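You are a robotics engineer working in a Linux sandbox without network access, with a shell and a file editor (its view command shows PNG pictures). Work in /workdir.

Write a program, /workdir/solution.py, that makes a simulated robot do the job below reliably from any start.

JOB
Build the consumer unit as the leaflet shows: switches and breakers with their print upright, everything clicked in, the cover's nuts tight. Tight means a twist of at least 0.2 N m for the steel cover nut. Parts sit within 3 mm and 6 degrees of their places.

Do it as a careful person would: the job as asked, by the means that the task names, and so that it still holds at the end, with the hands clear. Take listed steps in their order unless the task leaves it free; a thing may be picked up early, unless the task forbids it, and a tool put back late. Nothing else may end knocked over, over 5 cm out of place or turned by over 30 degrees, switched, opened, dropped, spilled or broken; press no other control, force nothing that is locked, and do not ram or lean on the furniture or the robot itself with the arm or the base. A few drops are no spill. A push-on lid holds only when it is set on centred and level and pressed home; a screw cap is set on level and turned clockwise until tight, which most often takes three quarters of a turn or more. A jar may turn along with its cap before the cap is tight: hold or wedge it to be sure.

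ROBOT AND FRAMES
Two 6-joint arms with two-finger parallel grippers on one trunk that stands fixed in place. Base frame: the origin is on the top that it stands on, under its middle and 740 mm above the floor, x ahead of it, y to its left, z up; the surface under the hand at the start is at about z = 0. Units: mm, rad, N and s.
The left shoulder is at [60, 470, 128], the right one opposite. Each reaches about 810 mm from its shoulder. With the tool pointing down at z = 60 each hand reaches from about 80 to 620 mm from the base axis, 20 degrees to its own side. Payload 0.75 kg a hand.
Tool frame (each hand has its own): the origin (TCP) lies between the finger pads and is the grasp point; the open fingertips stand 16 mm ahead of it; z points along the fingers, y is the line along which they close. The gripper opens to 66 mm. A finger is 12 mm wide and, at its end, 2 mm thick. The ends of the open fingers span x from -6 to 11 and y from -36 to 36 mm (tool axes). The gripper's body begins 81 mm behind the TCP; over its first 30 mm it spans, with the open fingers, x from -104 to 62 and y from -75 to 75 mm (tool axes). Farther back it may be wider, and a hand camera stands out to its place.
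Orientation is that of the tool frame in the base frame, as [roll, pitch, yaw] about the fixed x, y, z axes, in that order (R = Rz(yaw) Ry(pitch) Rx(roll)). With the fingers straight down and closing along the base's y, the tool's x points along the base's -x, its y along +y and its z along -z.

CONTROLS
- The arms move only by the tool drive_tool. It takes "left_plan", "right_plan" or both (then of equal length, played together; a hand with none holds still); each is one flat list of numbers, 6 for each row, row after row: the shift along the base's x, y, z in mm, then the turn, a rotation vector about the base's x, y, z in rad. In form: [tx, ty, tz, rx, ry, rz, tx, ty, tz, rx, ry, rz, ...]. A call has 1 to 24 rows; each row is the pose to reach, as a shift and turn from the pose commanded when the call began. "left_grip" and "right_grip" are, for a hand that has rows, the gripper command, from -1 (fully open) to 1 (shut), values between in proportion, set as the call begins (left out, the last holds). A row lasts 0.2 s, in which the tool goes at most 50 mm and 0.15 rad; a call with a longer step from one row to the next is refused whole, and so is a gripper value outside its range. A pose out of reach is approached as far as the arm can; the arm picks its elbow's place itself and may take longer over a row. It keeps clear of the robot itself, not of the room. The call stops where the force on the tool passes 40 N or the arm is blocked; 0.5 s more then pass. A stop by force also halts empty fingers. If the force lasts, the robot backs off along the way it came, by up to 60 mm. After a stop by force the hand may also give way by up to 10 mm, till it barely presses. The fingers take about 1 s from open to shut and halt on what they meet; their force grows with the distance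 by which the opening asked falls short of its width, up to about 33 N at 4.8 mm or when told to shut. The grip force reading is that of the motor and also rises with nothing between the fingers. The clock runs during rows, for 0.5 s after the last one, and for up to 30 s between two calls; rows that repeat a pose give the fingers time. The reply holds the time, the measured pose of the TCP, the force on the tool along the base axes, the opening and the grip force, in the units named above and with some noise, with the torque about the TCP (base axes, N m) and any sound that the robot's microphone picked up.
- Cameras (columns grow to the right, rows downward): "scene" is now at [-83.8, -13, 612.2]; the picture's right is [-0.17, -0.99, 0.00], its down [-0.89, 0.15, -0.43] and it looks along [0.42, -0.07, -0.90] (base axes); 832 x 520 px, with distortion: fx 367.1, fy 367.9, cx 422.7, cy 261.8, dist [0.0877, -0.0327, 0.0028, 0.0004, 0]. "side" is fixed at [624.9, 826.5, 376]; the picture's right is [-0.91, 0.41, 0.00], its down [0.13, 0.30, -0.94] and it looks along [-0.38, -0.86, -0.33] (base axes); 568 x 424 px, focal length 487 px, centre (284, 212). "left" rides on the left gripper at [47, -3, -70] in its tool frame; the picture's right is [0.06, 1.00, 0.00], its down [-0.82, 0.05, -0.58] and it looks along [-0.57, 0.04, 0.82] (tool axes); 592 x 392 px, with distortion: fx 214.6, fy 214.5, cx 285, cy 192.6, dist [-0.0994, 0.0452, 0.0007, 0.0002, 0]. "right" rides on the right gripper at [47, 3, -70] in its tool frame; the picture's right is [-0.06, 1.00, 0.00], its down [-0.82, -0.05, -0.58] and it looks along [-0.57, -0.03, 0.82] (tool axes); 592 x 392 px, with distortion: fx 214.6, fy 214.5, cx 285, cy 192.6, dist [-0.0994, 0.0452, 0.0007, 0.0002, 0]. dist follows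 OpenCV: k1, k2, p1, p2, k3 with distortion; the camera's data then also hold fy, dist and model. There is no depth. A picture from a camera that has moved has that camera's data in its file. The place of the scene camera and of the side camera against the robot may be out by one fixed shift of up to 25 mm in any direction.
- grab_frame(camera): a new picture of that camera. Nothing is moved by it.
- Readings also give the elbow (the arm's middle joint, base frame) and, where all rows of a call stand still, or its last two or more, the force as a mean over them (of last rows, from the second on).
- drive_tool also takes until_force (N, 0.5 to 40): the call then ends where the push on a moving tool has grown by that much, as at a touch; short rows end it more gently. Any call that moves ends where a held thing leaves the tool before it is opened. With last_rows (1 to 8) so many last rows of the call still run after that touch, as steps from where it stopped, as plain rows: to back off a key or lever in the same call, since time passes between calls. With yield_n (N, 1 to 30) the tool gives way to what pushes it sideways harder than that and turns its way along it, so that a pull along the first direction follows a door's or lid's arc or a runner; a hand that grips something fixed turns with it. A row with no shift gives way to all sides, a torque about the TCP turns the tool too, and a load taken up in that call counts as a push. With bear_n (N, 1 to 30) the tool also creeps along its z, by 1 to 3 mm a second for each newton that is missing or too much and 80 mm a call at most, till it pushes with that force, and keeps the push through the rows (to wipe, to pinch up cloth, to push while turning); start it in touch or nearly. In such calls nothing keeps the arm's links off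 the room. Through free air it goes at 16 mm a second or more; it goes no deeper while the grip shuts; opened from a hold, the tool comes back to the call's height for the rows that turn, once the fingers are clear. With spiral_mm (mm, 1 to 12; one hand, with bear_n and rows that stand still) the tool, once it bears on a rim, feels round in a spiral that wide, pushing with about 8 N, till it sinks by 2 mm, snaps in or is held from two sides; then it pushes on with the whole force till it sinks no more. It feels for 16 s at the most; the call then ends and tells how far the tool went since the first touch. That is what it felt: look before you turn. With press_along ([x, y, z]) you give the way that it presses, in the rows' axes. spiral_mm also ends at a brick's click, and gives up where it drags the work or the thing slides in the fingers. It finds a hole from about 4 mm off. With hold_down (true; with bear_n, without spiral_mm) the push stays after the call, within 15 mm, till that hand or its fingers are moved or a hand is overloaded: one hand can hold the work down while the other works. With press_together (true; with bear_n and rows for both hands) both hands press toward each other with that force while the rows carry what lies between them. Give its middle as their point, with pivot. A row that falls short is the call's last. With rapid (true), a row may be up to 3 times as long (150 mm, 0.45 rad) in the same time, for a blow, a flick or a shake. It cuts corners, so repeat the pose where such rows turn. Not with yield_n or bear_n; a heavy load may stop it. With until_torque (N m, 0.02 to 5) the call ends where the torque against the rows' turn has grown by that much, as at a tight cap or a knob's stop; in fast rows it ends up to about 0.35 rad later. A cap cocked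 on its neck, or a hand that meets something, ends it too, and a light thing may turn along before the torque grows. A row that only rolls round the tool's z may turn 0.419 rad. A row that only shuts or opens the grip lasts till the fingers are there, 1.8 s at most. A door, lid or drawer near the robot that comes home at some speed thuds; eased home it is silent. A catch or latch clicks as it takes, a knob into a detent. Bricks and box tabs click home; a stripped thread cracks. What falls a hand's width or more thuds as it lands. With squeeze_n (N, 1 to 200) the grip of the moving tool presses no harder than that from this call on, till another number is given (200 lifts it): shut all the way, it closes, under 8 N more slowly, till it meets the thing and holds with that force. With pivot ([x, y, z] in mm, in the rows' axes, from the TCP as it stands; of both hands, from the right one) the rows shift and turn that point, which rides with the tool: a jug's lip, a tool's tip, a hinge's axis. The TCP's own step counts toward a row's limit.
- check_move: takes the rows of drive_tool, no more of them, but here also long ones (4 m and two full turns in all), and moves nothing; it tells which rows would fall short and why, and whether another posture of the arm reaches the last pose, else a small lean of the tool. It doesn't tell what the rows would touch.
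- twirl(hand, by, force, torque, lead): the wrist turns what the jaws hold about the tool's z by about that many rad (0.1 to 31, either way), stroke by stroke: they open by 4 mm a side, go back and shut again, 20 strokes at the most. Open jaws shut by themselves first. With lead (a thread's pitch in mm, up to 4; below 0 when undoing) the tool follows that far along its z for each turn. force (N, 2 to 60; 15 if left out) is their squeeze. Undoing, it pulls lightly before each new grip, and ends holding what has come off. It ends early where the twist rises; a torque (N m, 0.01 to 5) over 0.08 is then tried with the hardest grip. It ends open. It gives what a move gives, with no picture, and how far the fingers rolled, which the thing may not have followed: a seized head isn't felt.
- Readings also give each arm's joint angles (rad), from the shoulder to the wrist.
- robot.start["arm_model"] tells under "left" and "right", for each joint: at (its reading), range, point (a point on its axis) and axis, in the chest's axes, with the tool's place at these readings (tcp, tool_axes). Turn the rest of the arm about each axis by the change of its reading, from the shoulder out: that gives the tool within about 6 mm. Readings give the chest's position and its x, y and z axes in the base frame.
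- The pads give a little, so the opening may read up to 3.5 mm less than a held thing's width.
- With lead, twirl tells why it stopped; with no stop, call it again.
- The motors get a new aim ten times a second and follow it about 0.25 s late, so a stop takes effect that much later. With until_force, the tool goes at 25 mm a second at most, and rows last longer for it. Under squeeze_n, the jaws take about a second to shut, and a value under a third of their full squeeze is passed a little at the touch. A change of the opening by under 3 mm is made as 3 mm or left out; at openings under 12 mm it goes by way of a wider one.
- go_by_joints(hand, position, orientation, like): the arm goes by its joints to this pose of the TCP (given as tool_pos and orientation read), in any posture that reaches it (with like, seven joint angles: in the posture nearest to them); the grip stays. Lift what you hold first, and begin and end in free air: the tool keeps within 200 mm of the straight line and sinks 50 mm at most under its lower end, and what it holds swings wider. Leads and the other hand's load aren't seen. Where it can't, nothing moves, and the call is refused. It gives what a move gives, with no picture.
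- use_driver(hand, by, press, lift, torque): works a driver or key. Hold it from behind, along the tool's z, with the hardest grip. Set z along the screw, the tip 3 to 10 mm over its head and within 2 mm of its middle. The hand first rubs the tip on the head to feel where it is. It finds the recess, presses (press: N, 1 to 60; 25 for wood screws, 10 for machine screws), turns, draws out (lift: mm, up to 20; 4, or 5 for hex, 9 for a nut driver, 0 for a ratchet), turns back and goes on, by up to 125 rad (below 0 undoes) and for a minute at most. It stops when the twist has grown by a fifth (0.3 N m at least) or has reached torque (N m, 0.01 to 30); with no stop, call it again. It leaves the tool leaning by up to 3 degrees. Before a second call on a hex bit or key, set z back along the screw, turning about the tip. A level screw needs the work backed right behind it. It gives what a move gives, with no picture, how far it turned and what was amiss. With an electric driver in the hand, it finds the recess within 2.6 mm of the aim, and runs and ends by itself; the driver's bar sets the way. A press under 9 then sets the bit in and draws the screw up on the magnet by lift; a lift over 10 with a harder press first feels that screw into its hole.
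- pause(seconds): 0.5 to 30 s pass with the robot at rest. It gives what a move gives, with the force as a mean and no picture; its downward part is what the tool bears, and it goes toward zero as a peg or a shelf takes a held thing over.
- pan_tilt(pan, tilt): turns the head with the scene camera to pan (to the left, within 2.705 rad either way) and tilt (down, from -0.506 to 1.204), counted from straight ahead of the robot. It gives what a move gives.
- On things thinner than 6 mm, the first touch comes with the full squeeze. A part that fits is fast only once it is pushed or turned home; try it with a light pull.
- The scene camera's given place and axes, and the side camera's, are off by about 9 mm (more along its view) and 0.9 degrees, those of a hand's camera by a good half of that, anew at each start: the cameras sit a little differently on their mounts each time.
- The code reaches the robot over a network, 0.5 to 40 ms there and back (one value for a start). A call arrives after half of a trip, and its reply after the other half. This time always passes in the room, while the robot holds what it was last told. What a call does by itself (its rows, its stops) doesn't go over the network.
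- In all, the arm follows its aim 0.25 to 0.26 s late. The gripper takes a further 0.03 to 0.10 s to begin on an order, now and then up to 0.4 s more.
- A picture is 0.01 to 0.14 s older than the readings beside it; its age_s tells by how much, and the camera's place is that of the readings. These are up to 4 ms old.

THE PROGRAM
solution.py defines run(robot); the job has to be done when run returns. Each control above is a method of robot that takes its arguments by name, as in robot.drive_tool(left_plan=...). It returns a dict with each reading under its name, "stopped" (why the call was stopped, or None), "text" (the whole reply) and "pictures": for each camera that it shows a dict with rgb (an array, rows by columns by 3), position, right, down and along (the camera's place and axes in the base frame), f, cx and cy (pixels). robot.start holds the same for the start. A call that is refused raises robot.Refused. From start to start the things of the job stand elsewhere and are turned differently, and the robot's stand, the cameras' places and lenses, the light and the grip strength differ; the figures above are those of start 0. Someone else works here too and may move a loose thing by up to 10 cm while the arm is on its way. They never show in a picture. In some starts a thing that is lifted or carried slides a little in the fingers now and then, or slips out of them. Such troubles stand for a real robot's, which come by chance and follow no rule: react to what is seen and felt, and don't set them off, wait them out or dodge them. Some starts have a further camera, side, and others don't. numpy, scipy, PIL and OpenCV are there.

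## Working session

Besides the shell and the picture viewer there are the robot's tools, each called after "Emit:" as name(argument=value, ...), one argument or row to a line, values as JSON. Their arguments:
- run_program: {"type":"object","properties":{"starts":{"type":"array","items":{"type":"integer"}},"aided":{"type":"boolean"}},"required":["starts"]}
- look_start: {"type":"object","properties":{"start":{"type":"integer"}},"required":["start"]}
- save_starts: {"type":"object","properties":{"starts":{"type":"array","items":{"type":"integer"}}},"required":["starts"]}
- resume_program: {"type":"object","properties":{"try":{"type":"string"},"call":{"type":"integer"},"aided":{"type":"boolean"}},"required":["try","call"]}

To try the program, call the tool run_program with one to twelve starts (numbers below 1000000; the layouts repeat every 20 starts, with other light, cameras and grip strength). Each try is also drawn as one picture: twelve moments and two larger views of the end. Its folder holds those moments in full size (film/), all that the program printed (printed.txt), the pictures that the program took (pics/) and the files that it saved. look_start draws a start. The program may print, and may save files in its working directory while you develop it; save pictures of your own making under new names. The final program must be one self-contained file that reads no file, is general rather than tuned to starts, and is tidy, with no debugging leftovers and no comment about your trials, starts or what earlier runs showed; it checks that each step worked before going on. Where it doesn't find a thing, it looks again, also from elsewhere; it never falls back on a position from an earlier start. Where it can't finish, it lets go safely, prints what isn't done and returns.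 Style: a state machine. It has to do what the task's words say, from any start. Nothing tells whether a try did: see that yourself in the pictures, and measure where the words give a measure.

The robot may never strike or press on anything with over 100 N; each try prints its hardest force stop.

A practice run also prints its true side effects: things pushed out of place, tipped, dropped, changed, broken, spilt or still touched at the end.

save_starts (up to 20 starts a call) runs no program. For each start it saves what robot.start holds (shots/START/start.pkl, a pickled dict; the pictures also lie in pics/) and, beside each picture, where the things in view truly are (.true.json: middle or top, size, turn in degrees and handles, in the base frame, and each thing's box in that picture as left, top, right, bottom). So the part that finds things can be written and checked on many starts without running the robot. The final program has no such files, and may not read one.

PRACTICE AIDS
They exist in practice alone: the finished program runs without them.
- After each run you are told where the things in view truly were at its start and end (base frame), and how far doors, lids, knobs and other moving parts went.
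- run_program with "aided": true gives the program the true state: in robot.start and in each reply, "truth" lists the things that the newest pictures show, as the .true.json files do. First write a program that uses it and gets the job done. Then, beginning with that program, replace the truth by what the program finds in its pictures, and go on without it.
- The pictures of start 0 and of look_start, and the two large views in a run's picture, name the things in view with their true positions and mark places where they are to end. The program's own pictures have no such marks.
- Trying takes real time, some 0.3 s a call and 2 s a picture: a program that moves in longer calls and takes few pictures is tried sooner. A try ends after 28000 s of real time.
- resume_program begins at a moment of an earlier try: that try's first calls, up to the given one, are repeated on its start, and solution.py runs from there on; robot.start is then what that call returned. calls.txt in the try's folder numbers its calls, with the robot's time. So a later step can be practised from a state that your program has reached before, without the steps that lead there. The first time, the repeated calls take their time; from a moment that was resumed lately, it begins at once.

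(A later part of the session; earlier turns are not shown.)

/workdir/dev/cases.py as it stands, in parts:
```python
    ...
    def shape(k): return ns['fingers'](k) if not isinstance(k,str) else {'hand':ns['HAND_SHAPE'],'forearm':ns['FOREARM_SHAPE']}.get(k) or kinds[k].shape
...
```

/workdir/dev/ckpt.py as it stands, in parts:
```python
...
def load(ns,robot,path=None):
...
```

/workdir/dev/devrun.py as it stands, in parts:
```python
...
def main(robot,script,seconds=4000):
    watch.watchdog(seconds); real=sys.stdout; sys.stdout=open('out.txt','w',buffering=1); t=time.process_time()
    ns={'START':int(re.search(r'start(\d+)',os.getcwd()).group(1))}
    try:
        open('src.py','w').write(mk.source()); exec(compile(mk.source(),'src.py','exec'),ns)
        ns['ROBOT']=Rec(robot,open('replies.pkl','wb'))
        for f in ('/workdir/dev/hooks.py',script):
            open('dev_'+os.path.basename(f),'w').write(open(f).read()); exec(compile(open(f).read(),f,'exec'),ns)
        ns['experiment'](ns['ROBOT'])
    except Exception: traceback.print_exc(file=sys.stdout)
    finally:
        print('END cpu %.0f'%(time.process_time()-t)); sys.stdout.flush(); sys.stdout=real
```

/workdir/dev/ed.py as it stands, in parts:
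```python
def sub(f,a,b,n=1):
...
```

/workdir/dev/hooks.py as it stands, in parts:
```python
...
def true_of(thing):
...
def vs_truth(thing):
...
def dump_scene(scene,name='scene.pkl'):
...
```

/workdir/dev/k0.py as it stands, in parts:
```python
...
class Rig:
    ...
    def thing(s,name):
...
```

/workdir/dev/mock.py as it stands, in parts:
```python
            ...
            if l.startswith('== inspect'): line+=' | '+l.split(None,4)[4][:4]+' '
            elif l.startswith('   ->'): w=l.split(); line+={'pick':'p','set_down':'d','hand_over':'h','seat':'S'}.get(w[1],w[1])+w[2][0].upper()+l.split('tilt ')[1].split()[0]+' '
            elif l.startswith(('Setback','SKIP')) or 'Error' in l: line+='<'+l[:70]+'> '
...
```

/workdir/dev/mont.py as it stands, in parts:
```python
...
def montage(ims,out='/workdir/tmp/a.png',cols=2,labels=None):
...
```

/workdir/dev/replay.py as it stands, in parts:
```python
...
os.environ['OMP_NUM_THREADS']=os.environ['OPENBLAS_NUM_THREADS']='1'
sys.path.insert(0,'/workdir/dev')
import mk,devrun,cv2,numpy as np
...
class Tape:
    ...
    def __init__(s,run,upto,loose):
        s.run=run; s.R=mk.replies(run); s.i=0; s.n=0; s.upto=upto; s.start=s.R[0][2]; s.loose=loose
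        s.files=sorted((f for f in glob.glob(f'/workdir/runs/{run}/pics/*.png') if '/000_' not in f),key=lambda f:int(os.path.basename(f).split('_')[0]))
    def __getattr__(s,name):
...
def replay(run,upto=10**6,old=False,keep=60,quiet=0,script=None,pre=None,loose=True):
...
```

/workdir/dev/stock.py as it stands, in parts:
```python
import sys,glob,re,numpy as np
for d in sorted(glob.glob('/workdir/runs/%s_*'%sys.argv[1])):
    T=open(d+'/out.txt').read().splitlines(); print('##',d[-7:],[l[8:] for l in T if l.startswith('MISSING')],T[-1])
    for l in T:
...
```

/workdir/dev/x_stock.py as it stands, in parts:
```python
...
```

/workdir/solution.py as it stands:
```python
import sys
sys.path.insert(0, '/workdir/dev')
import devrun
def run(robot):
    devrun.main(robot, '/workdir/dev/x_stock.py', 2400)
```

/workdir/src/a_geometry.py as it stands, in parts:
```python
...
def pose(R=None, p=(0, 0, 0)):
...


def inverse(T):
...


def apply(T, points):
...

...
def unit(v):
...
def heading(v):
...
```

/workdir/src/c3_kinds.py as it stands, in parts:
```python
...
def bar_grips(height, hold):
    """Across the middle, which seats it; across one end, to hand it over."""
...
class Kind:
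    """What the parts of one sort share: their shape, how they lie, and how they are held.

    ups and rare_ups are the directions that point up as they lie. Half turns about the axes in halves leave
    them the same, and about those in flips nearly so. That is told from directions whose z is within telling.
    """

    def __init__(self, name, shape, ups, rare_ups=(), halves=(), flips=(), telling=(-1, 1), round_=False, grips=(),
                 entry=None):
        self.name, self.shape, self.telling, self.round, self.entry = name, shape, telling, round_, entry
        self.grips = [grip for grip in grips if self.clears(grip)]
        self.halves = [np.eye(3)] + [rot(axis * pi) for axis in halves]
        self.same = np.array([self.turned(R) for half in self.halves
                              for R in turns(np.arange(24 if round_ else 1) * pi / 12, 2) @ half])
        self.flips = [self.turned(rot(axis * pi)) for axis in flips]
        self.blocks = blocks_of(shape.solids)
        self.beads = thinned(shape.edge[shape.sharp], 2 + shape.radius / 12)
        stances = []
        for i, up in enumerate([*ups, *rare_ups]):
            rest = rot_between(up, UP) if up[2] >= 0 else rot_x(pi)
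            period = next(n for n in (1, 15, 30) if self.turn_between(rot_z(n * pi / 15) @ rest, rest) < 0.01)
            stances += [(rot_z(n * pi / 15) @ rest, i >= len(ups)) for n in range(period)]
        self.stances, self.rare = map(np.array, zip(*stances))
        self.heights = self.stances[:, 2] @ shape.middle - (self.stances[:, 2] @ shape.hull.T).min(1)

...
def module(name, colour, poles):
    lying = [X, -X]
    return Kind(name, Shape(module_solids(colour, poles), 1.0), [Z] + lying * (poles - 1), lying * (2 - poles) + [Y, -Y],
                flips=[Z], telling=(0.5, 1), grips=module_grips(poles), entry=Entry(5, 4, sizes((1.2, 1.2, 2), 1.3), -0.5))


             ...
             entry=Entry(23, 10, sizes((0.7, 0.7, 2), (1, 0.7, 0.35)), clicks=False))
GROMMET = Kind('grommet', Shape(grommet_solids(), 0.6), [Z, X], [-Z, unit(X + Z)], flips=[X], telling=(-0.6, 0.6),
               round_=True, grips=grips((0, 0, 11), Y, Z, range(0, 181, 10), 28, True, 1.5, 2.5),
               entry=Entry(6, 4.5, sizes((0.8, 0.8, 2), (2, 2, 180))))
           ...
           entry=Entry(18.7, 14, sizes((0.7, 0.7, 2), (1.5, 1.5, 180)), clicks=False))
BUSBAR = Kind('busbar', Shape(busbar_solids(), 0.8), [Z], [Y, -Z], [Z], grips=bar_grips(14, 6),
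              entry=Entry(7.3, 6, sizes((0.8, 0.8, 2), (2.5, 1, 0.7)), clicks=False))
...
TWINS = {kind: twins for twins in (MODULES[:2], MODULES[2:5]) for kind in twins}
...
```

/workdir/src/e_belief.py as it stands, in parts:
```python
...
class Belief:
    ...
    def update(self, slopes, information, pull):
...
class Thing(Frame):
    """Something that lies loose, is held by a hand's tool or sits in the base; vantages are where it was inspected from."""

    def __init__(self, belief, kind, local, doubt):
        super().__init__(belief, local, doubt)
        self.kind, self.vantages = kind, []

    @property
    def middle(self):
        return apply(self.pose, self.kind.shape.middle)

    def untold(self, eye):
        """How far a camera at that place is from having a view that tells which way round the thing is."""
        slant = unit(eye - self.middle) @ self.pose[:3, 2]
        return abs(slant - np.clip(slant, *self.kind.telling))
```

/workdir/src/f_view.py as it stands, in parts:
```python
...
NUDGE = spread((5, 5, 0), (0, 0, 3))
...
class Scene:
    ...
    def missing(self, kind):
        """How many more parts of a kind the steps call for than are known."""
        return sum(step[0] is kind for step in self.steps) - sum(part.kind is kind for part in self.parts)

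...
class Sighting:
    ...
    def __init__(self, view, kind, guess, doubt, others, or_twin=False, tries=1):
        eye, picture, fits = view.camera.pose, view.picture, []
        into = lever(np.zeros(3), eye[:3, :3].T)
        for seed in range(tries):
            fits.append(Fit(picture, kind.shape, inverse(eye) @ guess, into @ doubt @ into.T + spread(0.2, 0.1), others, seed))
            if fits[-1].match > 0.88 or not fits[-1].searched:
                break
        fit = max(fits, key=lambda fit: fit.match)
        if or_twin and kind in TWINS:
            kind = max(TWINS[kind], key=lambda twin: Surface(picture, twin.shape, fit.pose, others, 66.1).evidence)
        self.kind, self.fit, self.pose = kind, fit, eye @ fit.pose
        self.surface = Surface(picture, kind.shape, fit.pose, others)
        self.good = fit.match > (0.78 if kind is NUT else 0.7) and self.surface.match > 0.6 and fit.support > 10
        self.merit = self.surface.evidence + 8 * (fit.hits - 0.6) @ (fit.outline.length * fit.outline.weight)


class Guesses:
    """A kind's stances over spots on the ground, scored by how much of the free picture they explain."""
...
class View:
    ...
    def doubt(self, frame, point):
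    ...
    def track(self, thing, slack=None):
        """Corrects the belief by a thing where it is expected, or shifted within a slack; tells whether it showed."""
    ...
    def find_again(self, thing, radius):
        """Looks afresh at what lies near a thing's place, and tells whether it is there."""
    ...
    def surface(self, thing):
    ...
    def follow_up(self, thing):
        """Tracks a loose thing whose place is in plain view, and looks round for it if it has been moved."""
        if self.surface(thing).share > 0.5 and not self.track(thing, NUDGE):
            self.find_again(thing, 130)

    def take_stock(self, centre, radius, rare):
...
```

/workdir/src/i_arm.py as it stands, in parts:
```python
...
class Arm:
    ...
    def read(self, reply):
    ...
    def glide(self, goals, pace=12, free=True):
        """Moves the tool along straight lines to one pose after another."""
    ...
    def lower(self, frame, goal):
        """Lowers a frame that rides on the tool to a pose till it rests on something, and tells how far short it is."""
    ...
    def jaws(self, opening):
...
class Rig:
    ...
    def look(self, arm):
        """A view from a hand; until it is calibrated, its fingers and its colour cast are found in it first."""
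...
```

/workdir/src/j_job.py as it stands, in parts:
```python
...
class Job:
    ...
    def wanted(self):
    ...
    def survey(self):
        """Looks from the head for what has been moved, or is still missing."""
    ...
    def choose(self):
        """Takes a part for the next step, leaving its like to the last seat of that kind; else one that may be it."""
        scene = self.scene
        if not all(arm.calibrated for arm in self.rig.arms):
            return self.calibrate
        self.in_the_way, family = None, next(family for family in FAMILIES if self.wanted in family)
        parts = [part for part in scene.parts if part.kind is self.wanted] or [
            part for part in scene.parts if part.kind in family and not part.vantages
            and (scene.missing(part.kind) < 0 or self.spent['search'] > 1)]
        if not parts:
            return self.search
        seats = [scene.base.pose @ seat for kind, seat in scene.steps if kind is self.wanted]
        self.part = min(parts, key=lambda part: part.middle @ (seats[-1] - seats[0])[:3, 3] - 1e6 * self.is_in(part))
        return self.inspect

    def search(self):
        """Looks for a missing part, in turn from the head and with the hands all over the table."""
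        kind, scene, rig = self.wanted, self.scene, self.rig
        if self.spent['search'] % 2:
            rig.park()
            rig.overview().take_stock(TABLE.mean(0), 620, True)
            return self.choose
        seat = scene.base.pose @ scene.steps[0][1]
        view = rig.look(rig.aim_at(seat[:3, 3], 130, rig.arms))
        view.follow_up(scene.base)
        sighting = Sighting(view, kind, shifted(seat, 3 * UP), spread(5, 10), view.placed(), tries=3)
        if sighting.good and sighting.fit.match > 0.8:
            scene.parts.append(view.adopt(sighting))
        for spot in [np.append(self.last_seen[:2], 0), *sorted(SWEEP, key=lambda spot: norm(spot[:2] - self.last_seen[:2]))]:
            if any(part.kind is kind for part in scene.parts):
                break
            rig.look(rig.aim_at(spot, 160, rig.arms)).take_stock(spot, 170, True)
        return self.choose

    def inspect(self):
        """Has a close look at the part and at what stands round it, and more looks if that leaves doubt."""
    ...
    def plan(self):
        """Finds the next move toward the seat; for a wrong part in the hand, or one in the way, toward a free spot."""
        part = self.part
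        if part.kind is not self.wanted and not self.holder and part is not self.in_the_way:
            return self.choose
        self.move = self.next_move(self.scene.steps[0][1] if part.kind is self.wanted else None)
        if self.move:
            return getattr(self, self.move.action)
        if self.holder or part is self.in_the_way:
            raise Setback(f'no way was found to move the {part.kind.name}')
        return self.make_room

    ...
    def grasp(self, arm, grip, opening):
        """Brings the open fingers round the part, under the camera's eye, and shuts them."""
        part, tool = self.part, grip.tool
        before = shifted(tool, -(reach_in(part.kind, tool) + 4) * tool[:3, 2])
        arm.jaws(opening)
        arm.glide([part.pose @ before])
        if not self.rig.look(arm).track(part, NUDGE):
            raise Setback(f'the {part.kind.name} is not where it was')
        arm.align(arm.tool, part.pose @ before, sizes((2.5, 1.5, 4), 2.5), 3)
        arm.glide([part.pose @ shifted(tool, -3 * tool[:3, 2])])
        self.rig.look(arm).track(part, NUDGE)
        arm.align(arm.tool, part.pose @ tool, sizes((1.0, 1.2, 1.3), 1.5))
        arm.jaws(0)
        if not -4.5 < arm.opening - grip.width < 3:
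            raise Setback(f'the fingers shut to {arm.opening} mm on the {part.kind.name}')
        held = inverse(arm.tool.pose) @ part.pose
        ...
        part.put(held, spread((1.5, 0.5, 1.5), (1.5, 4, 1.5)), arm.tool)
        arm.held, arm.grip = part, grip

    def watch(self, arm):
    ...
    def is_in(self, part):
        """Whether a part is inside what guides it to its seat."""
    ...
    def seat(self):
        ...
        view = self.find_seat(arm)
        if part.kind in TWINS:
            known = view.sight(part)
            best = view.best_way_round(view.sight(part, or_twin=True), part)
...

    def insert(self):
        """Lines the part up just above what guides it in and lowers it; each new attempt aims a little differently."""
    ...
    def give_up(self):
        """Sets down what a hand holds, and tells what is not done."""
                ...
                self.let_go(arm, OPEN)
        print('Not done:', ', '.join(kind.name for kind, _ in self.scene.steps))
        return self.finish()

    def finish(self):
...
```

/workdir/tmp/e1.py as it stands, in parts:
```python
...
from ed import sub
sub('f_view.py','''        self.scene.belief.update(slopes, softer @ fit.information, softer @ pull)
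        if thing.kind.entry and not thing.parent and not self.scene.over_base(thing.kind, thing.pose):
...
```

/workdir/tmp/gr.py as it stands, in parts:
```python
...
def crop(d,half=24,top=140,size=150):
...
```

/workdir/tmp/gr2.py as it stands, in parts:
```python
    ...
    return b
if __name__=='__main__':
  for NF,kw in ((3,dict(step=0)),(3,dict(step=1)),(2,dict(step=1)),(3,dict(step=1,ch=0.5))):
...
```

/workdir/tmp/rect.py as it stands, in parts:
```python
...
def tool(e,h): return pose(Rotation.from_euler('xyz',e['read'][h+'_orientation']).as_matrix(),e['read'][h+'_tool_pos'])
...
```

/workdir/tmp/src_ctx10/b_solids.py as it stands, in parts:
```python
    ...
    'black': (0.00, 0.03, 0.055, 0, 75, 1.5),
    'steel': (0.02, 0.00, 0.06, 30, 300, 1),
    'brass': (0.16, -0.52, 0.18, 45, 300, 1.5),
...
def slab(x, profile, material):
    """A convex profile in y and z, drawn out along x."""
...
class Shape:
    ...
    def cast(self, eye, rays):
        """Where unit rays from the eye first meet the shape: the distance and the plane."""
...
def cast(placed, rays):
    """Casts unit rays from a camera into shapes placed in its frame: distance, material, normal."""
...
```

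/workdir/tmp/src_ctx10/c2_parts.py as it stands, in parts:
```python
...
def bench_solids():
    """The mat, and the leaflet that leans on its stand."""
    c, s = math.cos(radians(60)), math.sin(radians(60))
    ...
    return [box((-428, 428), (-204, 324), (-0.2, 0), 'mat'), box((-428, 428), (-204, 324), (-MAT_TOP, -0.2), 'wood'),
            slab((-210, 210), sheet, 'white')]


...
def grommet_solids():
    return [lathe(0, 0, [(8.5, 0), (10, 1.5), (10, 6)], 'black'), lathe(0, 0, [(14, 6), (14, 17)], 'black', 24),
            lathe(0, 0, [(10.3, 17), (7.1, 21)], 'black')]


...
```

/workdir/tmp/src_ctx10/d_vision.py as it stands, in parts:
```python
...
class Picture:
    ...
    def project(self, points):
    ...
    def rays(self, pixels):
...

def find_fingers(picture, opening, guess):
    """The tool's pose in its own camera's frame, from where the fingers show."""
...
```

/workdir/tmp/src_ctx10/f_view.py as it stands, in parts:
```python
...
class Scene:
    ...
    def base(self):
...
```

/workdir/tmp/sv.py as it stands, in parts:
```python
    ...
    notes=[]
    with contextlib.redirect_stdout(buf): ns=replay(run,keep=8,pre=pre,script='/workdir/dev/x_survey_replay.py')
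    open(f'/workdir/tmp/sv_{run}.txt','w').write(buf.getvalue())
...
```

View /workdir/tmp/a.png

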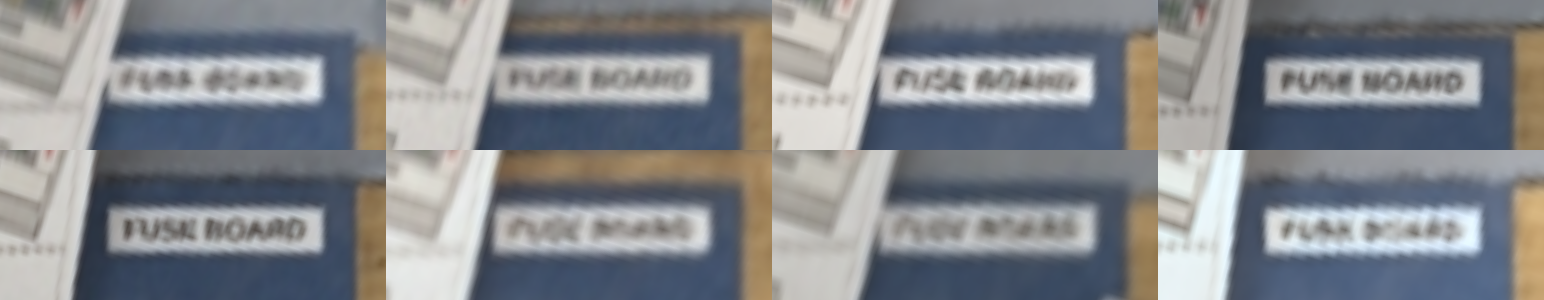

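```bash
cd /workdir; export OMP_NUM_THREADS=1 OPENBLAS_NUM_THREADS=1; cat > tmp/e2.py <<'EOF'
import sys; sys.path.insert(0,'/workdir/dev')
from ed import sub
sub('c2_parts.py','"""The mat, and the leaflet that leans on its stand."""','"""The mat with its label, and the leaflet that leans on its stand."""')
sub('c2_parts.py',"            slab((-210, 210), sheet, 'white')]","            box((255, 408), (271, 306), (0, 0.2), 'white'), slab((-210, 210), sheet, 'white')]")
sub('c2_parts.py',"[(8.5, 0), (10, 1.5), (10, 6)]","[(9.1, 0), (10.1, 1), (10.1, 6)]")
sub('c2_parts.py',"[(10.3, 17), (7.1, 21)]","[(10.3, 17), (10.3, 17.9), (7.1, 21)]")
sub('d_vision.py','''def find_fingers(''','''def mottling(picture, shape, T):
    """The share of the changes in brightness within a shape's outline that its slopes and materials don't explain."""
    corners = picture.project(apply(T, shape.hull))
    low, high = np.clip([corners.min(0) - 1, corners.max(0) + 2], 0, (picture.width, picture.height)).astype(int)
    if (high - low).min() < 8:
        return 1.0
    pixels, window = np.mgrid[low[0]:high[0], low[1]:high[1]].T, np.s_[low[1]:high[1], low[0]:high[0]]
    _, paint, normal = cast([(shape, T)], picture.rays(pixels.reshape(-1, 2)))
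    terms = np.column_stack([paint[:, None] == np.unique(shape.paint), normal,
                             normal[:, [0, 0, 1, 0, 1]] * normal[:, [1, 2, 2, 0, 1]]])
    inside = (paint != NOTHING).reshape(pixels.shape[:2]) & picture.valid[window]
    inside = cv2.erode(inside.astype(np.uint8), np.ones((5, 5)), borderValue=0) > 0
    if inside.sum() < 30:
        return 1.0
    terms = cv2.GaussianBlur(terms.reshape(*inside.shape, -1), (0, 0), 0.9)[inside]
    brightness = picture.rgb[window].mean(2)[inside]
    return (brightness - terms @ np.linalg.lstsq(terms, brightness, rcond=1e-3)[0]).std() / (brightness.std() + 0.1) + 0.01


def find_fingers(''')
sub('f_view.py','''(fit.outline.length * fit.outline.weight)
''','''(fit.outline.length * fit.outline.weight)
        if kind.round:
            self.merit *= fit.match / mottling(picture, kind.shape, fit.pose)
''')
EOF
python3 tmp/e2.py; cat > dev/x_survey_replay.py <<'EOF'
def experiment(robot):
    job=Job(robot); scene=job.scene; tape=robot._r; state=job.prepare
    for _ in range(6):
        if scene.base and all(a.calibrated for a in job.rig.arms): break
        state=state()
    print('MISSING',[(k.name,scene.missing(k)) for f in FAMILIES for k in f if scene.missing(k)])
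    while True:
        k=next((k for k in range(tape.i+1,len(tape.R)) if tape.R[k][0]=='grab_frame'),None)
        if k is None: break
        for j in range(tape.i+1,k):
            for a in job.rig.arms: a.read(tape.R[j][2])
        tape.n+=k-1-tape.i; tape.i=k-1
        if tape.R[k][1]['camera']=='scene': job.survey(); continue
        arm=job.rig.arms[tape.R[k][1]['camera']=='right']
        def off(t):
            p=apply(inverse(arm.tool.pose),t.middle); return np.hypot(p[0]+(0.2 if RUN>'012' else 0)*p[2],p[1])
        part=min(scene.parts,key=off)
        if off(part)>35:
            job.rig.look(arm); print('(skipped)'); continue
        job.rig.aim_at=lambda *a,**k: arm; job.part=part; job.inspect()
    print('MISSING',[(k.name,scene.missing(k)) for f in FAMILIES for k in f if scene.missing(k)])
    for part in scene.parts:
        t=true_of(part); print('FINAL',part.kind.name,part.middle,vs_truth(part),'yaw %.0f/%s'%(np.degrees(heading(part.pose[:3,0])),t and t['yaw']),len(part.vantages))
    dump_scene(scene,'/workdir/tmp/scene%d.pkl'%(START%20))
EOF
cat > dev/bench.py <<'EOF'
"""replays stock runs with the present src -> tmp/rs/900_startN/out.txt"""
import sys,os,time,contextlib; sys.path.insert(0,'/workdir/dev')
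from replay import *
def one(run):
    d='/workdir/tmp/rs/900_'+run[4:]; os.makedirs(d,exist_ok=True); t=time.process_time()
    with open(d+'/out.txt','w') as f, contextlib.redirect_stdout(f):
        try: replay(run,script='/workdir/dev/x_survey_replay.py',keep=1,pre=lambda ns: ns.update(RUN=run))
        except Exception: traceback.print_exc(file=sys.stdout)
        print('END cpu %.0f'%(time.process_time()-t))
if __name__=='__main__':
    import multiprocessing as mp
    runs=[os.path.basename(d) for p in sys.argv[1:] for d in sorted(glob.glob('/workdir/runs/'+p+'*'))]
    os.system('rm -rf /workdir/tmp/rs')
    with mp.Pool(2) as P: P.map(one,runs,1)
EOF
sed -i "s#glob.glob('/workdir/runs/%s_\*'%sys.argv\[1\])#glob.glob(('/workdir/tmp/rs' if sys.argv[1]=='900' else '/workdir/runs')+'/%s_*'%sys.argv[1])#" dev/stock.py
timeout 570 python3 dev/bench.py 019 020; python3 dev/stock.py 900 | sed "s/'//g"
```

```text
## start20 ["[(main switch, -1), (trip switch, 1), (grommet, 1)]", "[(grommet, 1), (nut, -1)]"] END cpu 13
   earth bar [166.9  17.2  14.4] err[-7.1  3.2 -0.6] tilt 97/90 yaw 81/79.0 1
   nuts [[242.5, 89.6, 14.7, 1], [305.4, -226.7, 14.4, 1], [691.4, 357.4, 14.1, 0]]
## start21 ["[(main switch, 1), (trip switch, -1)]", []] END cpu 13
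   cover [ 323.3 -443.2   45.2] err[-4.7 -7.2  2.2] tilt 0/0 yaw 44/-135.0 1
   earth bar [ 201.0 -196.2   17.3] err[-1.0 -2.2  2.3] tilt 95/90 yaw -108/-107.0 1
   nuts [[215.4, -125.1, 16.1, 1], [261.8, -255.1, 14.3, 1]]
## start22 ["[(main switch, -1), (trip switch, 1), (nut, 2)]", "[(nut, 2)]"] END cpu 15
   grommet [364.5 213.6  23.1] err[  74.5 -124.4    3.1] tilt 90/0 yaw 106/75.0 0
   nuts []
## start23 ["[(nut, 1)]", []] END cpu 13
   nuts [[265.8, -137.1, 14.3, 1], [303.2, 57.7, 22.2, 0]]
## start24 ["[(main switch, -1), (trip switch, 1)]", "[(main switch, -1), (trip switch, 1)]"] END cpu 21
   cover [ 360.4 -353.2   45.8] err[ 0.4 -5.2  2.8] tilt 1/0 yaw 76/-104.0 1
   main switch [432.2 480.4  26.5] err[-72.8 -10.6   1.5] tilt 90/86 yaw 165/89.0 0
   nuts [[176.9, -158.6, 15.2, 1], [271.9, -148.5, 14.3, 1]]
## start25 ["[(grommet, -1), (nut, 1)]", []] END cpu 16
   cover [ 349.5 -478.9   45.2] err[-0.5  1.1  2.2] tilt 0/0 yaw 10/-170.0 1
   neutral bar [ 197.0 -206.7   15.0] err[ 2.0  0.3 -0.0] tilt 105/90 yaw -16/-16.0 1
   nuts [[312.1, -302.8, 14.3, 1], [210.8, -336.5, 15.3, 1]]
## start26 [[], []] END cpu 14
   nuts [[287.2, -92.5, 14.7, 1], [212.6, -217.2, 17.0, 1]]
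## start27 [[], []] END cpu 19
   nuts [[228.0, -113.2, 14.1, 2], [367.7, -163.5, 14.3, 1]]
## start28 [[], []] END cpu 16
   busbar [206.8 -29.8  13.3] err[ 3.8 -5.8 -2.7] tilt 176/0 yaw 71/71.0 1
   nuts [[249.0, -165.4, 14.6, 0], [305.3, -232.2, 14.6, 0]]
## start29 ["[(grommet, -1), (nut, 1)]", []] END cpu 18
   nuts [[270.8, 75.7, 14.2, 1], [267.5, -191.3, 14.6, 1]]
## start30 [[], []] END cpu 15
   grommet [202.0 348.6  14.5] err[ 4.0 -1.4  1.5] tilt 120/48 yaw -6/52.0 1
   nuts [[340.6, -145.5, 14.3, 1], [226.1, -132.3, 15.5, 1]]
```

```bash
cd /workdir; export OMP_NUM_THREADS=1 OPENBLAS_NUM_THREADS=1; grep -n "busbar" tmp/rs/900_start28/out.txt | cut -c1-140; grep -n "busbar" runs/020_start28/out.txt | cut -c1-140;  grep -n "grommet" tmp/rs/900_start30/out.txt | cut -c1-140; grep -n "grommet\|nut" tmp/rs/900_start22/out.txt | cut -c1-140; cat > tmp/d6.py <<'EOF'
from gr import *
N=[d for d in D if d['kind']=='nut']
ims=[crop(d,top=230,size=130) for d in N]; print(len(N))
montage(ims,cols=12,labels=[d['run'][-2:] for d in N])
EOF
cd tmp; python3 d6.py
```

```text
14:   adopt #4 busbar m0.96 c0.84 n83 [194.7 -25.2  16.4] err[-8.3 -1.2  0.4] tilt 5/0
74:== inspect  #33 t26 busbar
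75:   adopt #34 busbar m1.00 c0.84 n91 [209.9 -30.3  12.7] err[ 6.9 -6.3 -3.3] tilt 157/0
79:   track #36 busbar m0.82 c0.81 n60 [1.7 -1.7 -0.5|21.9 -5.7 0.7] err[ 3.4 -5.8 -2.7] tilt 176/0
102:FINAL busbar [206.8 -29.8  13.3] err[ 3.8 -5.8 -2.7] tilt 176/0 yaw 71/71.0 1
14:   adopt #4 busbar m0.97 c0.84 n82 [194.7 -25.2  16.2] err[-8.3 -1.2  0.2] tilt 4/0
74:== inspect  #32 t63 busbar
75:   adopt #34 busbar m0.88 c0.82 n180 [212.7 -21.4  16.1] err[9.7 2.6 0.1] tilt 2/0
79:   track #36 busbar m0.92 c0.75 n84 [-0.3 -0.1 0.3|-0.5 0.2 -0.1] err[9.4 1.3 0.1] tilt 2/0
112:FINAL busbar [212.6 -22.7  16.1] err[9.6 1.3 0.1] tilt 2/0 yaw 72/71.0 1
17:   adopt #4 grommet m0.87 c0.87 n22 [249.1 274.1  19.5] err[ 0.1 14.1 -0.5] tilt 0/0
18:   adopt #4 grommet m0.86 c0.85 n31 [196.1 363.4  14.4] err[-1.9 13.4  1.4] tilt 63/48
39:== inspect  #17 t25 grommet
40:   flipped grommet m0.87 714 -> grommet m0.83 751
41:   adopt #18 grommet m0.83 c0.83 n34 [202.2 346.8  14.5] err[ 4.2 -3.2  1.5] tilt 120/48
42:== inspect  #19 t25 grommet
43:   adopt #20 grommet m0.94 c0.92 n58 [253.0 260.0  19.5] err[ 4.0  0.0 -0.5] tilt 0/0
44:== inspect  #21 t25 grommet
45:   adopt #22 grommet m0.89 c0.91 n50 [254.1 258.1  19.5] err[ 5.1 -1.9 -0.5] tilt 0/0
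47:== inspect  #23 t25 grommet
48:   adopt #24 grommet m0.87 c0.89 n53 [254.5 256.0  19.5] err[ 5.5 -4.0 -0.5] tilt 0/0
83:FINAL grommet [254.8 258.2  19.5] err[ 5.8 -1.8 -0.5] tilt 0/0 yaw 4/-23.0 3
84:FINAL grommet [202.0 348.6  14.5] err[ 4.0 -1.4  1.5] tilt 120/48 yaw -6/52.0 1
17:   adopt #4 grommet m0.88 c0.95 n27 [312.7 347.6  19.5] err[22.7  9.6 -0.5] tilt 0/0
18:   adopt #4 grommet m0.77 c0.74 n12 [382.7 222.3  23.1] err[  92.7 -115.7    3.1] tilt 90/0
28:MISSING [('main switch', -1), ('trip switch', 1), ('nut', 2)]
36:   track #14 grommet m0.84 c0.94 n48 [-0.1 -0.3 -0.2|-0.1 -0.2 -4.4] err[ 7.9 -2.4 -0.5] tilt 0/0
37:== inspect  #15 t24 grommet
38:   adopt #16 grommet m0.81 c0.95 n48 [297.5 336.7  19.4] err[ 7.5 -1.3 -0.6] tilt 0/0
40:== inspect  #17 t24 grommet
41:   adopt #18 grommet m0.83 c0.96 n48 [297.5 335.1  19.5] err[ 7.5 -2.9 -0.5] tilt 1/0
47:   LOST  #20 grommet m0.25 c0.42 n7 [0.0 0.0 0.0|0.0 0.0 0.0] err[  73.6 -125.5    3.1] tilt 90/0
48:   NOT FOUND again #20 grommet 130 [363.6 212.5  23.1] err[  73.6 -125.5    3.1] tilt 90/0
57:   LOST  #24 grommet m0.16 c0.48 n5 [0.0 0.0 0.0|0.0 0.0 0.0] err[  73.7 -125.5    3.1] tilt 90/0
58:   flipped grommet m0.19 -238 -> grommet m0.15 -201
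59:   NOT FOUND again #24 grommet 130 [363.7 212.5  23.1] err[  73.7 -125.5    3.1] tilt 90/0
76:   LOST  #35 grommet m0.54 c0.83 n4 [0.0 0.0 0.0|0.0 0.0 0.0] err[  74.3 -126.3    3.1] tilt 90/0
77:   flipped grommet m0.24 -524 -> grommet m0.21 -410
78:   NOT FOUND again #35 grommet 130 [364.3 211.7  23.1] err[  74.3 -126.3    3.1] tilt 90/0
84:   LOST  #37 grommet m0.21 c0.50 n7 [0.0 0.0 0.0|0.0 0.0 0.0] err[  74.1 -126.1    3.1] tilt 90/0
85:   flipped grommet m0.18 -392 -> grommet m0.22 -229
86:   NOT FOUND again #37 grommet 130 [364.1 211.9  23.1] err[  74.1 -126.1    3.1] tilt 90/0
98:MISSING [('nut', 2)]
112:FINAL grommet [293.4 338.5  19.3] err[ 3.4  0.5 -0.7] tilt 1/0 yaw 8/75.0 2
113:FINAL grommet [364.5 213.6  23.1] err[  74.5 -124.4    3.1] tilt 90/0 yaw 106/75.0 0
45
```

View /workdir/tmp/a.png

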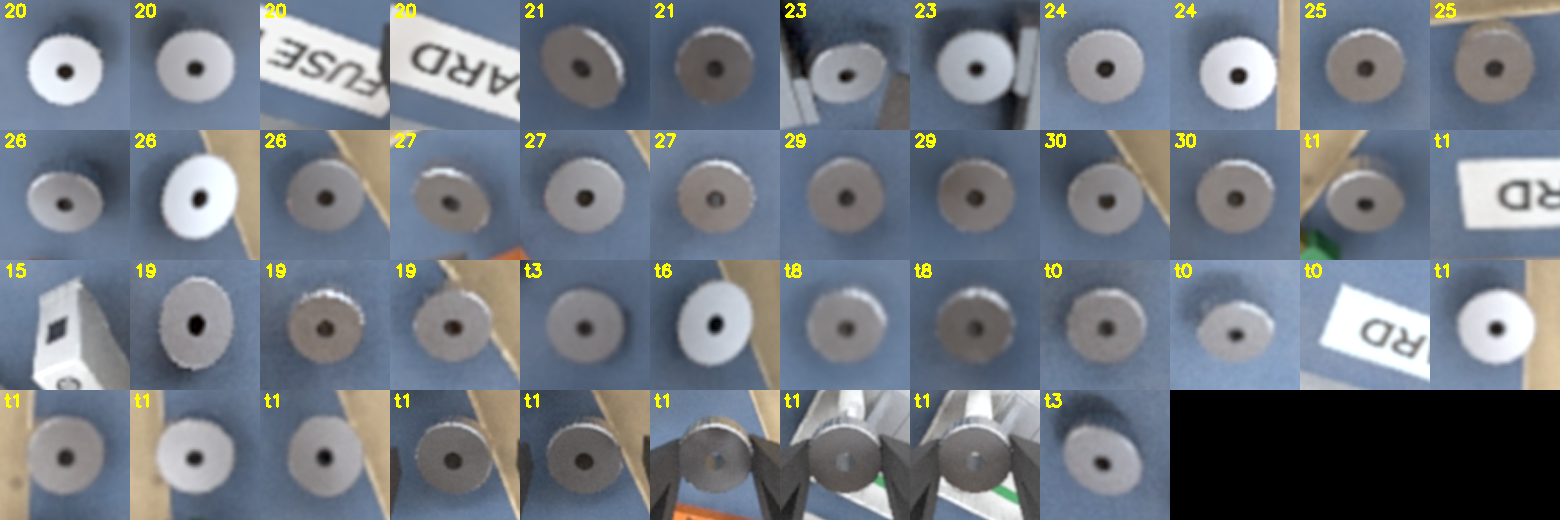

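```bash
cd /workdir; export OMP_NUM_THREADS=1 OPENBLAS_NUM_THREADS=1; cat > tmp/e3.py <<'EOF'
import sys; sys.path.insert(0,'/workdir/dev')
from ed import sub
sub('b_solids.py',"'steel': (0.02, 0.00, 0.06, 30, 300, 1),","'steel': (0.05, -0.03, 0.08, 30, 300, 1.5),")
sub('c3_kinds.py',"""    them the same, and about those in flips nearly so. That is told from directions whose z is within telling.
""","""    them the same, and about those in flips nearly so, which is best told by looking at their tops.
""")
sub('c3_kinds.py',"""halves=(), flips=(), telling=(-1, 1), round_=False, grips=(),
                 entry=None):
        self.name, self.shape, self.telling, self.round, self.entry = name, shape, telling, round_, entry""","""halves=(), flips=(), round_=False, grips=(), entry=None):
        self.name, self.shape, self.round, self.entry = name, shape, round_, entry""")
sub('c3_kinds.py',"flips=[Z], telling=(0.5, 1), grips","flips=[Z], grips")
sub('c3_kinds.py',"""flips=[X], telling=(-0.6, 0.6),
               round_=True, grips""","""flips=[X], round_=True,
               grips""")
sub('c3_kinds.py',"[Z], [Y, -Z], [Z], grips=bar_grips(14, 6)","[Z], [Y, -Z], [Z], [X], grips=bar_grips(14, 6)")
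sub('e_belief.py','''    """Something that lies loose, is held by a hand's tool or sits in the base; vantages are where it was inspected from."""
''','''    """Something that lies loose, is held by a hand's tool or sits in the base.

    vantages are where it was inspected from; misses counts the looks and grasps in a row that didn't find it.
    """
''')
sub('e_belief.py',"self.kind, self.vantages = kind, []","self.kind, self.vantages, self.misses = kind, [], 0")
sub('e_belief.py','''        slant = unit(eye - self.middle) @ self.pose[:3, 2]
        return abs(slant - np.clip(slant, *self.kind.telling))''','''        return max(0.0, 0.55 - unit(eye - self.middle) @ self.pose[:3, 2]) * len(self.kind.flips)''')
sub('f_view.py',"than are known.\"\"\"","than are known and not in doubt.\"\"\"")
sub('f_view.py',"return sum(step[0] is kind for step in self.steps) - sum(part.kind is kind for part in self.parts)",
 "return sum(step[0] is kind for step in self.steps) - sum(part.kind is kind and part.misses < 2 for part in self.parts)")
sub('f_view.py','''        """Tracks a loose thing whose place is in plain view, and looks round for it if it has been moved."""
        if self.surface(thing).share > 0.5 and not self.track(thing, NUDGE):
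            self.find_again(thing, 130)
''','''        """Tracks a loose thing whose place is in plain view; looks round for it if it has gone, and at last forgets it."""
        if self.surface(thing).share > 0.5:
            thing.misses = 0 if self.track(thing, NUDGE) or self.find_again(thing, 130) else thing.misses + 1
            if thing.misses > 2 and thing in self.scene.parts:
                self.scene.parts.remove(thing)
''')
sub('j_job.py','''        if not parts:
            return self.search
''','''        if all(part.misses > 1 + self.spent['search'] for part in parts):
            return self.search
''')
sub('j_job.py','''key=lambda part: part.middle @ (seats[-1] - seats[0])[:3, 3] - 1e6 * self.is_in(part))''',
'''key=lambda part: (not self.is_in(part), part.misses // 2,
                                                 part.middle @ (seats[-1] - seats[0])[:3, 3]))''')
sub('j_job.py','''        seat = scene.base.pose @ scene.steps[0][1]
''','''        seat, missing = scene.base.pose @ scene.steps[0][1], scene.missing(kind)
''')
sub('j_job.py',"if any(part.kind is kind for part in scene.parts):\n                break","if scene.missing(kind) < missing:\n                break")
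sub('j_job.py','''        arm.jaws(opening)
        arm.glide([part.pose @ before])''','''        part.misses += 1
        arm.jaws(opening)
        arm.glide([part.pose @ before])''')
sub('j_job.py',"arm.held, arm.grip = part, grip\n","arm.held, arm.grip, part.misses = part, grip, 0\n")
sub('j_job.py',"        if part.kind in TWINS:\n            known","        if part.kind.flips:\n            known")
EOF
python3 tmp/e3.py; timeout 570 python3 dev/bench.py 019 020; python3 dev/stock.py 900 | sed "s/'//g"
```

```text
## start20 ["[(main switch, -1), (trip switch, 1), (grommet, 1)]", "[(grommet, 1), (nut, -1)]"] END cpu 18
   earth bar [167.3  17.6  14.4] err[-6.7  3.6 -0.6] tilt 98/90 yaw 81/79.0 1
   nuts [[242.6, 90.1, 14.7, 1], [305.5, -227.4, 14.5, 1], [482.5, 423.5, 13.2, 0]]
## start21 ["[(main switch, 1), (trip switch, -1)]", []] END cpu 18
   earth bar [ 200.6 -196.4   17.6] err[-1.4 -2.4  2.6] tilt 95/90 yaw -108/-107.0 1
   nuts [[215.0, -125.6, 16.4, 1], [261.2, -255.3, 14.3, 1]]
## start22 ["[(main switch, -1), (trip switch, 1), (grommet, 1), (nut, -1)]", "[(nut, -1)]"] END cpu 19
   neutral bar [199.7 283.8  13.4] err[ 2.7 -1.2  1.4] tilt 112/104 yaw -67/-67.0 1
   grommet [364.1 213.9  23.1] err[  74.1 -124.1    3.1] tilt 90/0 yaw 132/75.0 0
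   nuts [[221.5, -297.8, 18.0, 0], [242.1, 21.5, 14.6, 0], [627.4, 403.7, 5.6, 0]]
## start23 [[], []] END cpu 17
   nuts [[305.0, 58.1, 14.4, 0], [265.8, -136.7, 14.4, 1]]
## start24 ["[(main switch, -1), (trip switch, 1)]", "[(main switch, -1), (trip switch, 1)]"] END cpu 25
   cover [ 360.7 -353.1   45.4] err[ 0.7 -5.1  2.4] tilt 1/0 yaw 76/-104.0 1
   main switch [432.2 480.4  26.6] err[-72.8 -10.6   1.6] tilt 90/86 yaw 159/89.0 0
   nuts [[176.5, -158.9, 14.8, 1], [272.0, -148.6, 14.3, 1]]
## start25 [[], []] END cpu 19
   neutral bar [ 195.5 -206.2   14.9] err[ 0.5  0.8 -0.1] tilt 103/90 yaw -16/-16.0 1
   nuts [[312.2, -300.0, 14.2, 1], [209.9, -336.1, 15.3, 1]]
## start26 [[], []] END cpu 17
   nuts [[286.9, -92.5, 14.7, 1], [212.2, -217.4, 14.5, 1]]
## start27 [[], []] END cpu 19
   nuts [[227.7, -114.9, 14.7, 2], [368.2, -163.3, 14.3, 1]]
## start28 [[], []] END cpu 17
   nuts [[249.4, -165.1, 14.6, 0], [305.6, -231.8, 14.6, 0]]
## start29 [[], []] END cpu 16
   nuts [[267.6, -191.3, 14.6, 1], [270.7, 75.7, 14.3, 1]]
## start30 ["[(grommet, 1), (nut, -1)]", []] END cpu 16
   grommet [204.2 349.9  14.5] err[ 6.2 -0.1  1.5] tilt 112/48 yaw -2/52.0 1
   nuts [[340.5, -145.0, 14.4, 1], [226.8, -131.3, 17.6, 1]]
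```

```bash
cd /workdir; export OMP_NUM_THREADS=1 OPENBLAS_NUM_THREADS=1; (timeout 500 python3 dev/mock.py 1 3 5 > tmp/m1.txt 2>&1 &); timeout 500 python3 dev/mock.py 6 7 9 | cut -c1-600; sleep 15; cut -c1-600 tmp/m1.txt
cat > dev/x_part.py <<'EOF'
"""runs chosen steps first and stops after them; a step that is given up is skipped"""
import json
PLAN=json.load(open('/workdir/dev/plan.json'))
class Stop(BaseException): pass
def experiment(robot):
    job=Job(robot); scene=job.scene; which=PLAN.get(str(START),list(range(17)))
    scene.steps=[STEPS[i] for i in which]+[s for i,s in enumerate(STEPS) if i not in which]; left=17-len(which)
    def on_state(job,name):
        if name!='finish' and (len(scene.steps)<=left or robot.t>PLAN['cap']): raise Stop()
    globals()['ON_STATE']=on_state; give_up=job.give_up
    def skip():
        job.finish=lambda: None; give_up(); del job.finish
        print('SKIP',job.wanted.name); scene.steps.pop(0); job.spent.clear(); job.clicks=None
        return job.survey if scene.steps and scene.base else job.finish
    skip.__name__='give_up'; job.give_up=skip
    try: job.run()
    except Stop: job.finish()
EOF
cat > dev/plan.json <<'EOF'
{"cap":420,"31":[14,15,16],"32":[14,15,16],"33":[14,15,16],"34":[14,15,16],"35":[0,1,3,4],"36":[2,3,4],"37":[2,3,4],"38":[0,1,3,4],"39":[5,6,7,13],"52":[5,6,7,8],"50":[0,1,5,6],"44":[0,1,5,6]}
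EOF
sed -i "s#x_stock.py', 2400#x_part.py', 4500#" solution.py
cat > dev/brief.py <<'EOF'
"""one line per step: python3 dev/brief.py RUN"""
import sys,glob,re
for d in sorted(glob.glob('/workdir/runs/%s*'%sys.argv[1])):
    T=open(d+'/out.txt').read().splitlines(); line=''; t=0
    S={'inspect':'i','pick':'P','set_down':'D','hand_over':'H','seat':'S','insert':'n','lift':'^','press':'p','tighten':'T','search':'?','recover':'R','make_room':'M','give_up':'GIVEUP'}
    for l in T:
        if l.startswith('== '): line+=S.get(l.split()[1],''); t=re.search(r' t(\d+)',l).group(1)
        elif l.startswith('   BUILT'): line+=':'+l.split()[1][:4]+t+' '
        elif l.startswith('Setback'): line+='<%s>'%l[9:].replace('the ','')[:60]
        elif l.startswith('   !!') and 'thud' in l: line+='<THUD>'
        elif l.startswith('   !!') and 'force' in l.lower(): line+='!'
        elif l.startswith(('SKIP','Not done')) or 'Error' in l: line+='[%s] '%l[:90]
    print(d.split('start')[-1],line,T[-1][:14],'t'+str(t))
EOF
```

```text
6 t1182 calls 502 pics 260 cpu 48  | grom pL0 SL0  | grom pL1 dL0 pR0 SR0  | busb pR0 SR0  | eart pL2 hL43 SR0  | neut pL1 hL42 SR29  | main pR35 dR60 pR15 SR15  | trip pL34 dL45 pR15 SR16  | yell pL0 dL0 pR15 SR15  | yell pL0 dL0 pR15 SR15  | blue pL1 dL0 pR0 SR0  | blue pL0 dL0 pR15 SR15  | gree pL0 dL0 pR15 SR15  | gree pL0 dL0 pR15 SR15  | blan pR0 dR0 pR30 dR60 pR15 SR16  | cove pR0 SR1  | nut pR0 dR0 pL0 SL0  | nut pR1 SR0 
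7 t1030 calls 429 pics 236 cpu 42  | grom pL2 SL1  | grom pR10 SR10  | busb pR0 SR1  | eart pL1 hL54 SR15  | neut pL1 dL0 pR0 hR43 SL15  | main pL46 dL45 pL0 SL0  | trip pL0 SL0  | yell pL15 SL15  | yell pL15 SL15  | blue pL15 SL15  | blue pL0 dL0 pR15 SR15  | gree pL0 dL0 pR15 SR15  | gree pL0 dL0 pR15 SR15  | blan pR0 dR0 pR30 dR60 pR0 SR0  | cove pR15 SR15  | nut pR0 dR0 pL0 SL0  | nut pR0 SR0 
9 t1196 calls 496 pics 260 cpu 44  | grom pL50 dL40 pL0 SL0  | grom pL1 dL0 pR0 SR0  | busb pR2 SR0  | eart pL15 hL46 SR0  | neut pL0 hL42 SR29  | main pL31 dL60 pL15 SL15  | trip pL40 dL59 pR15 SR15  | yell pL1 dL0 pR15 SR15  | yell pL0 dL0 pR15 SR15  | blue pL0 dL1 pR15 SR15  | blue pL0 dL0 pR15 SR15  | gree pL0 dL0 pR15 SR15  | gree pL0 dL0 pR15 SR15  | blan pR0 dR0 pL30 dL60 pR0 SR0  | cove pR1 SR0  | nut pL0 SL1  | nut pR0 SR0 
1 t1175 calls 489 pics 254 cpu 39  | grom pL0 SL0  | grom pL30 dL31 pR0 SR0  | busb pR2 SR0  | eart pL34 hL43 SR0  | neut pL7 hL46 SR15  | main pL45 dL44 pR15 SR15  | trip pL9 dL0 pL45 dL45 pR15 SR16  | yell pL0 dL0 pR15 SR15  | yell pL0 dL0 pR15 SR15  | blue pL0 dL0 pR0 SR0  | blue pL0 dL0 pR15 SR15  | gree pL0 dL0 pR0 SR0  | gree pL0 dL0 pR15 SR15  | blan pR1 SR0  | cove pR0 SR0  | nut pR5 dR0 pL0 SL0  | nut pR0 SR0 
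3 t1127 calls 470 pics 248 cpu 43  | grom pL1 SL0  | grom pL0 dL0 pR0 SR0  | busb pR1 SR1  | eart pL15 hL43 SR0  | neut pL13 hL42 SR15  | main pL33 dL44 pR15 SR16  | trip pL45 dL45 pR15 SR15  | yell pL0 dL0 pR15 SR15  | yell pL0 dL0 pR15 SR15  | blue pL1 dL1 pR15 SR16  | blue pL0 dL0 pR15 SR15  | gree pL0 dL0 pR15 SR15  | gree pL0 dL0 pR15 SR15  | blan pR30 dR60 pR0 SR0  | cove pR0 SR0  | nut pL0 SL0  | nut pR1 SR0 
5 t1192 calls 493 pics 254 cpu 48  | grom pL1 SL0  | grom pL10 dL10 pR0 SR0  | busb pL15 SL15  | eart pL29 hL43 SR0  | neut pR19 hR46 SL15  | main pL15 dL15 pL45 dL44 pR15 SR15  | trip pL15 SL15  | yell pL0 dL0 pR0 SR0  | yell pR31 SR31  | blue pL15 dL16 pR15 SR15  | blue pL15 dL16 pR0 SR0  | gree pL15 dL15 pR0 SR0  | gree pL15 dL15 pR0 SR0  | blan pR0 dR0 pR30 dR60 pR0 SR0  | cove pR1 SR0  | nut pR1 dR0 pL0 SL0  | nut pR2 SR0 
```

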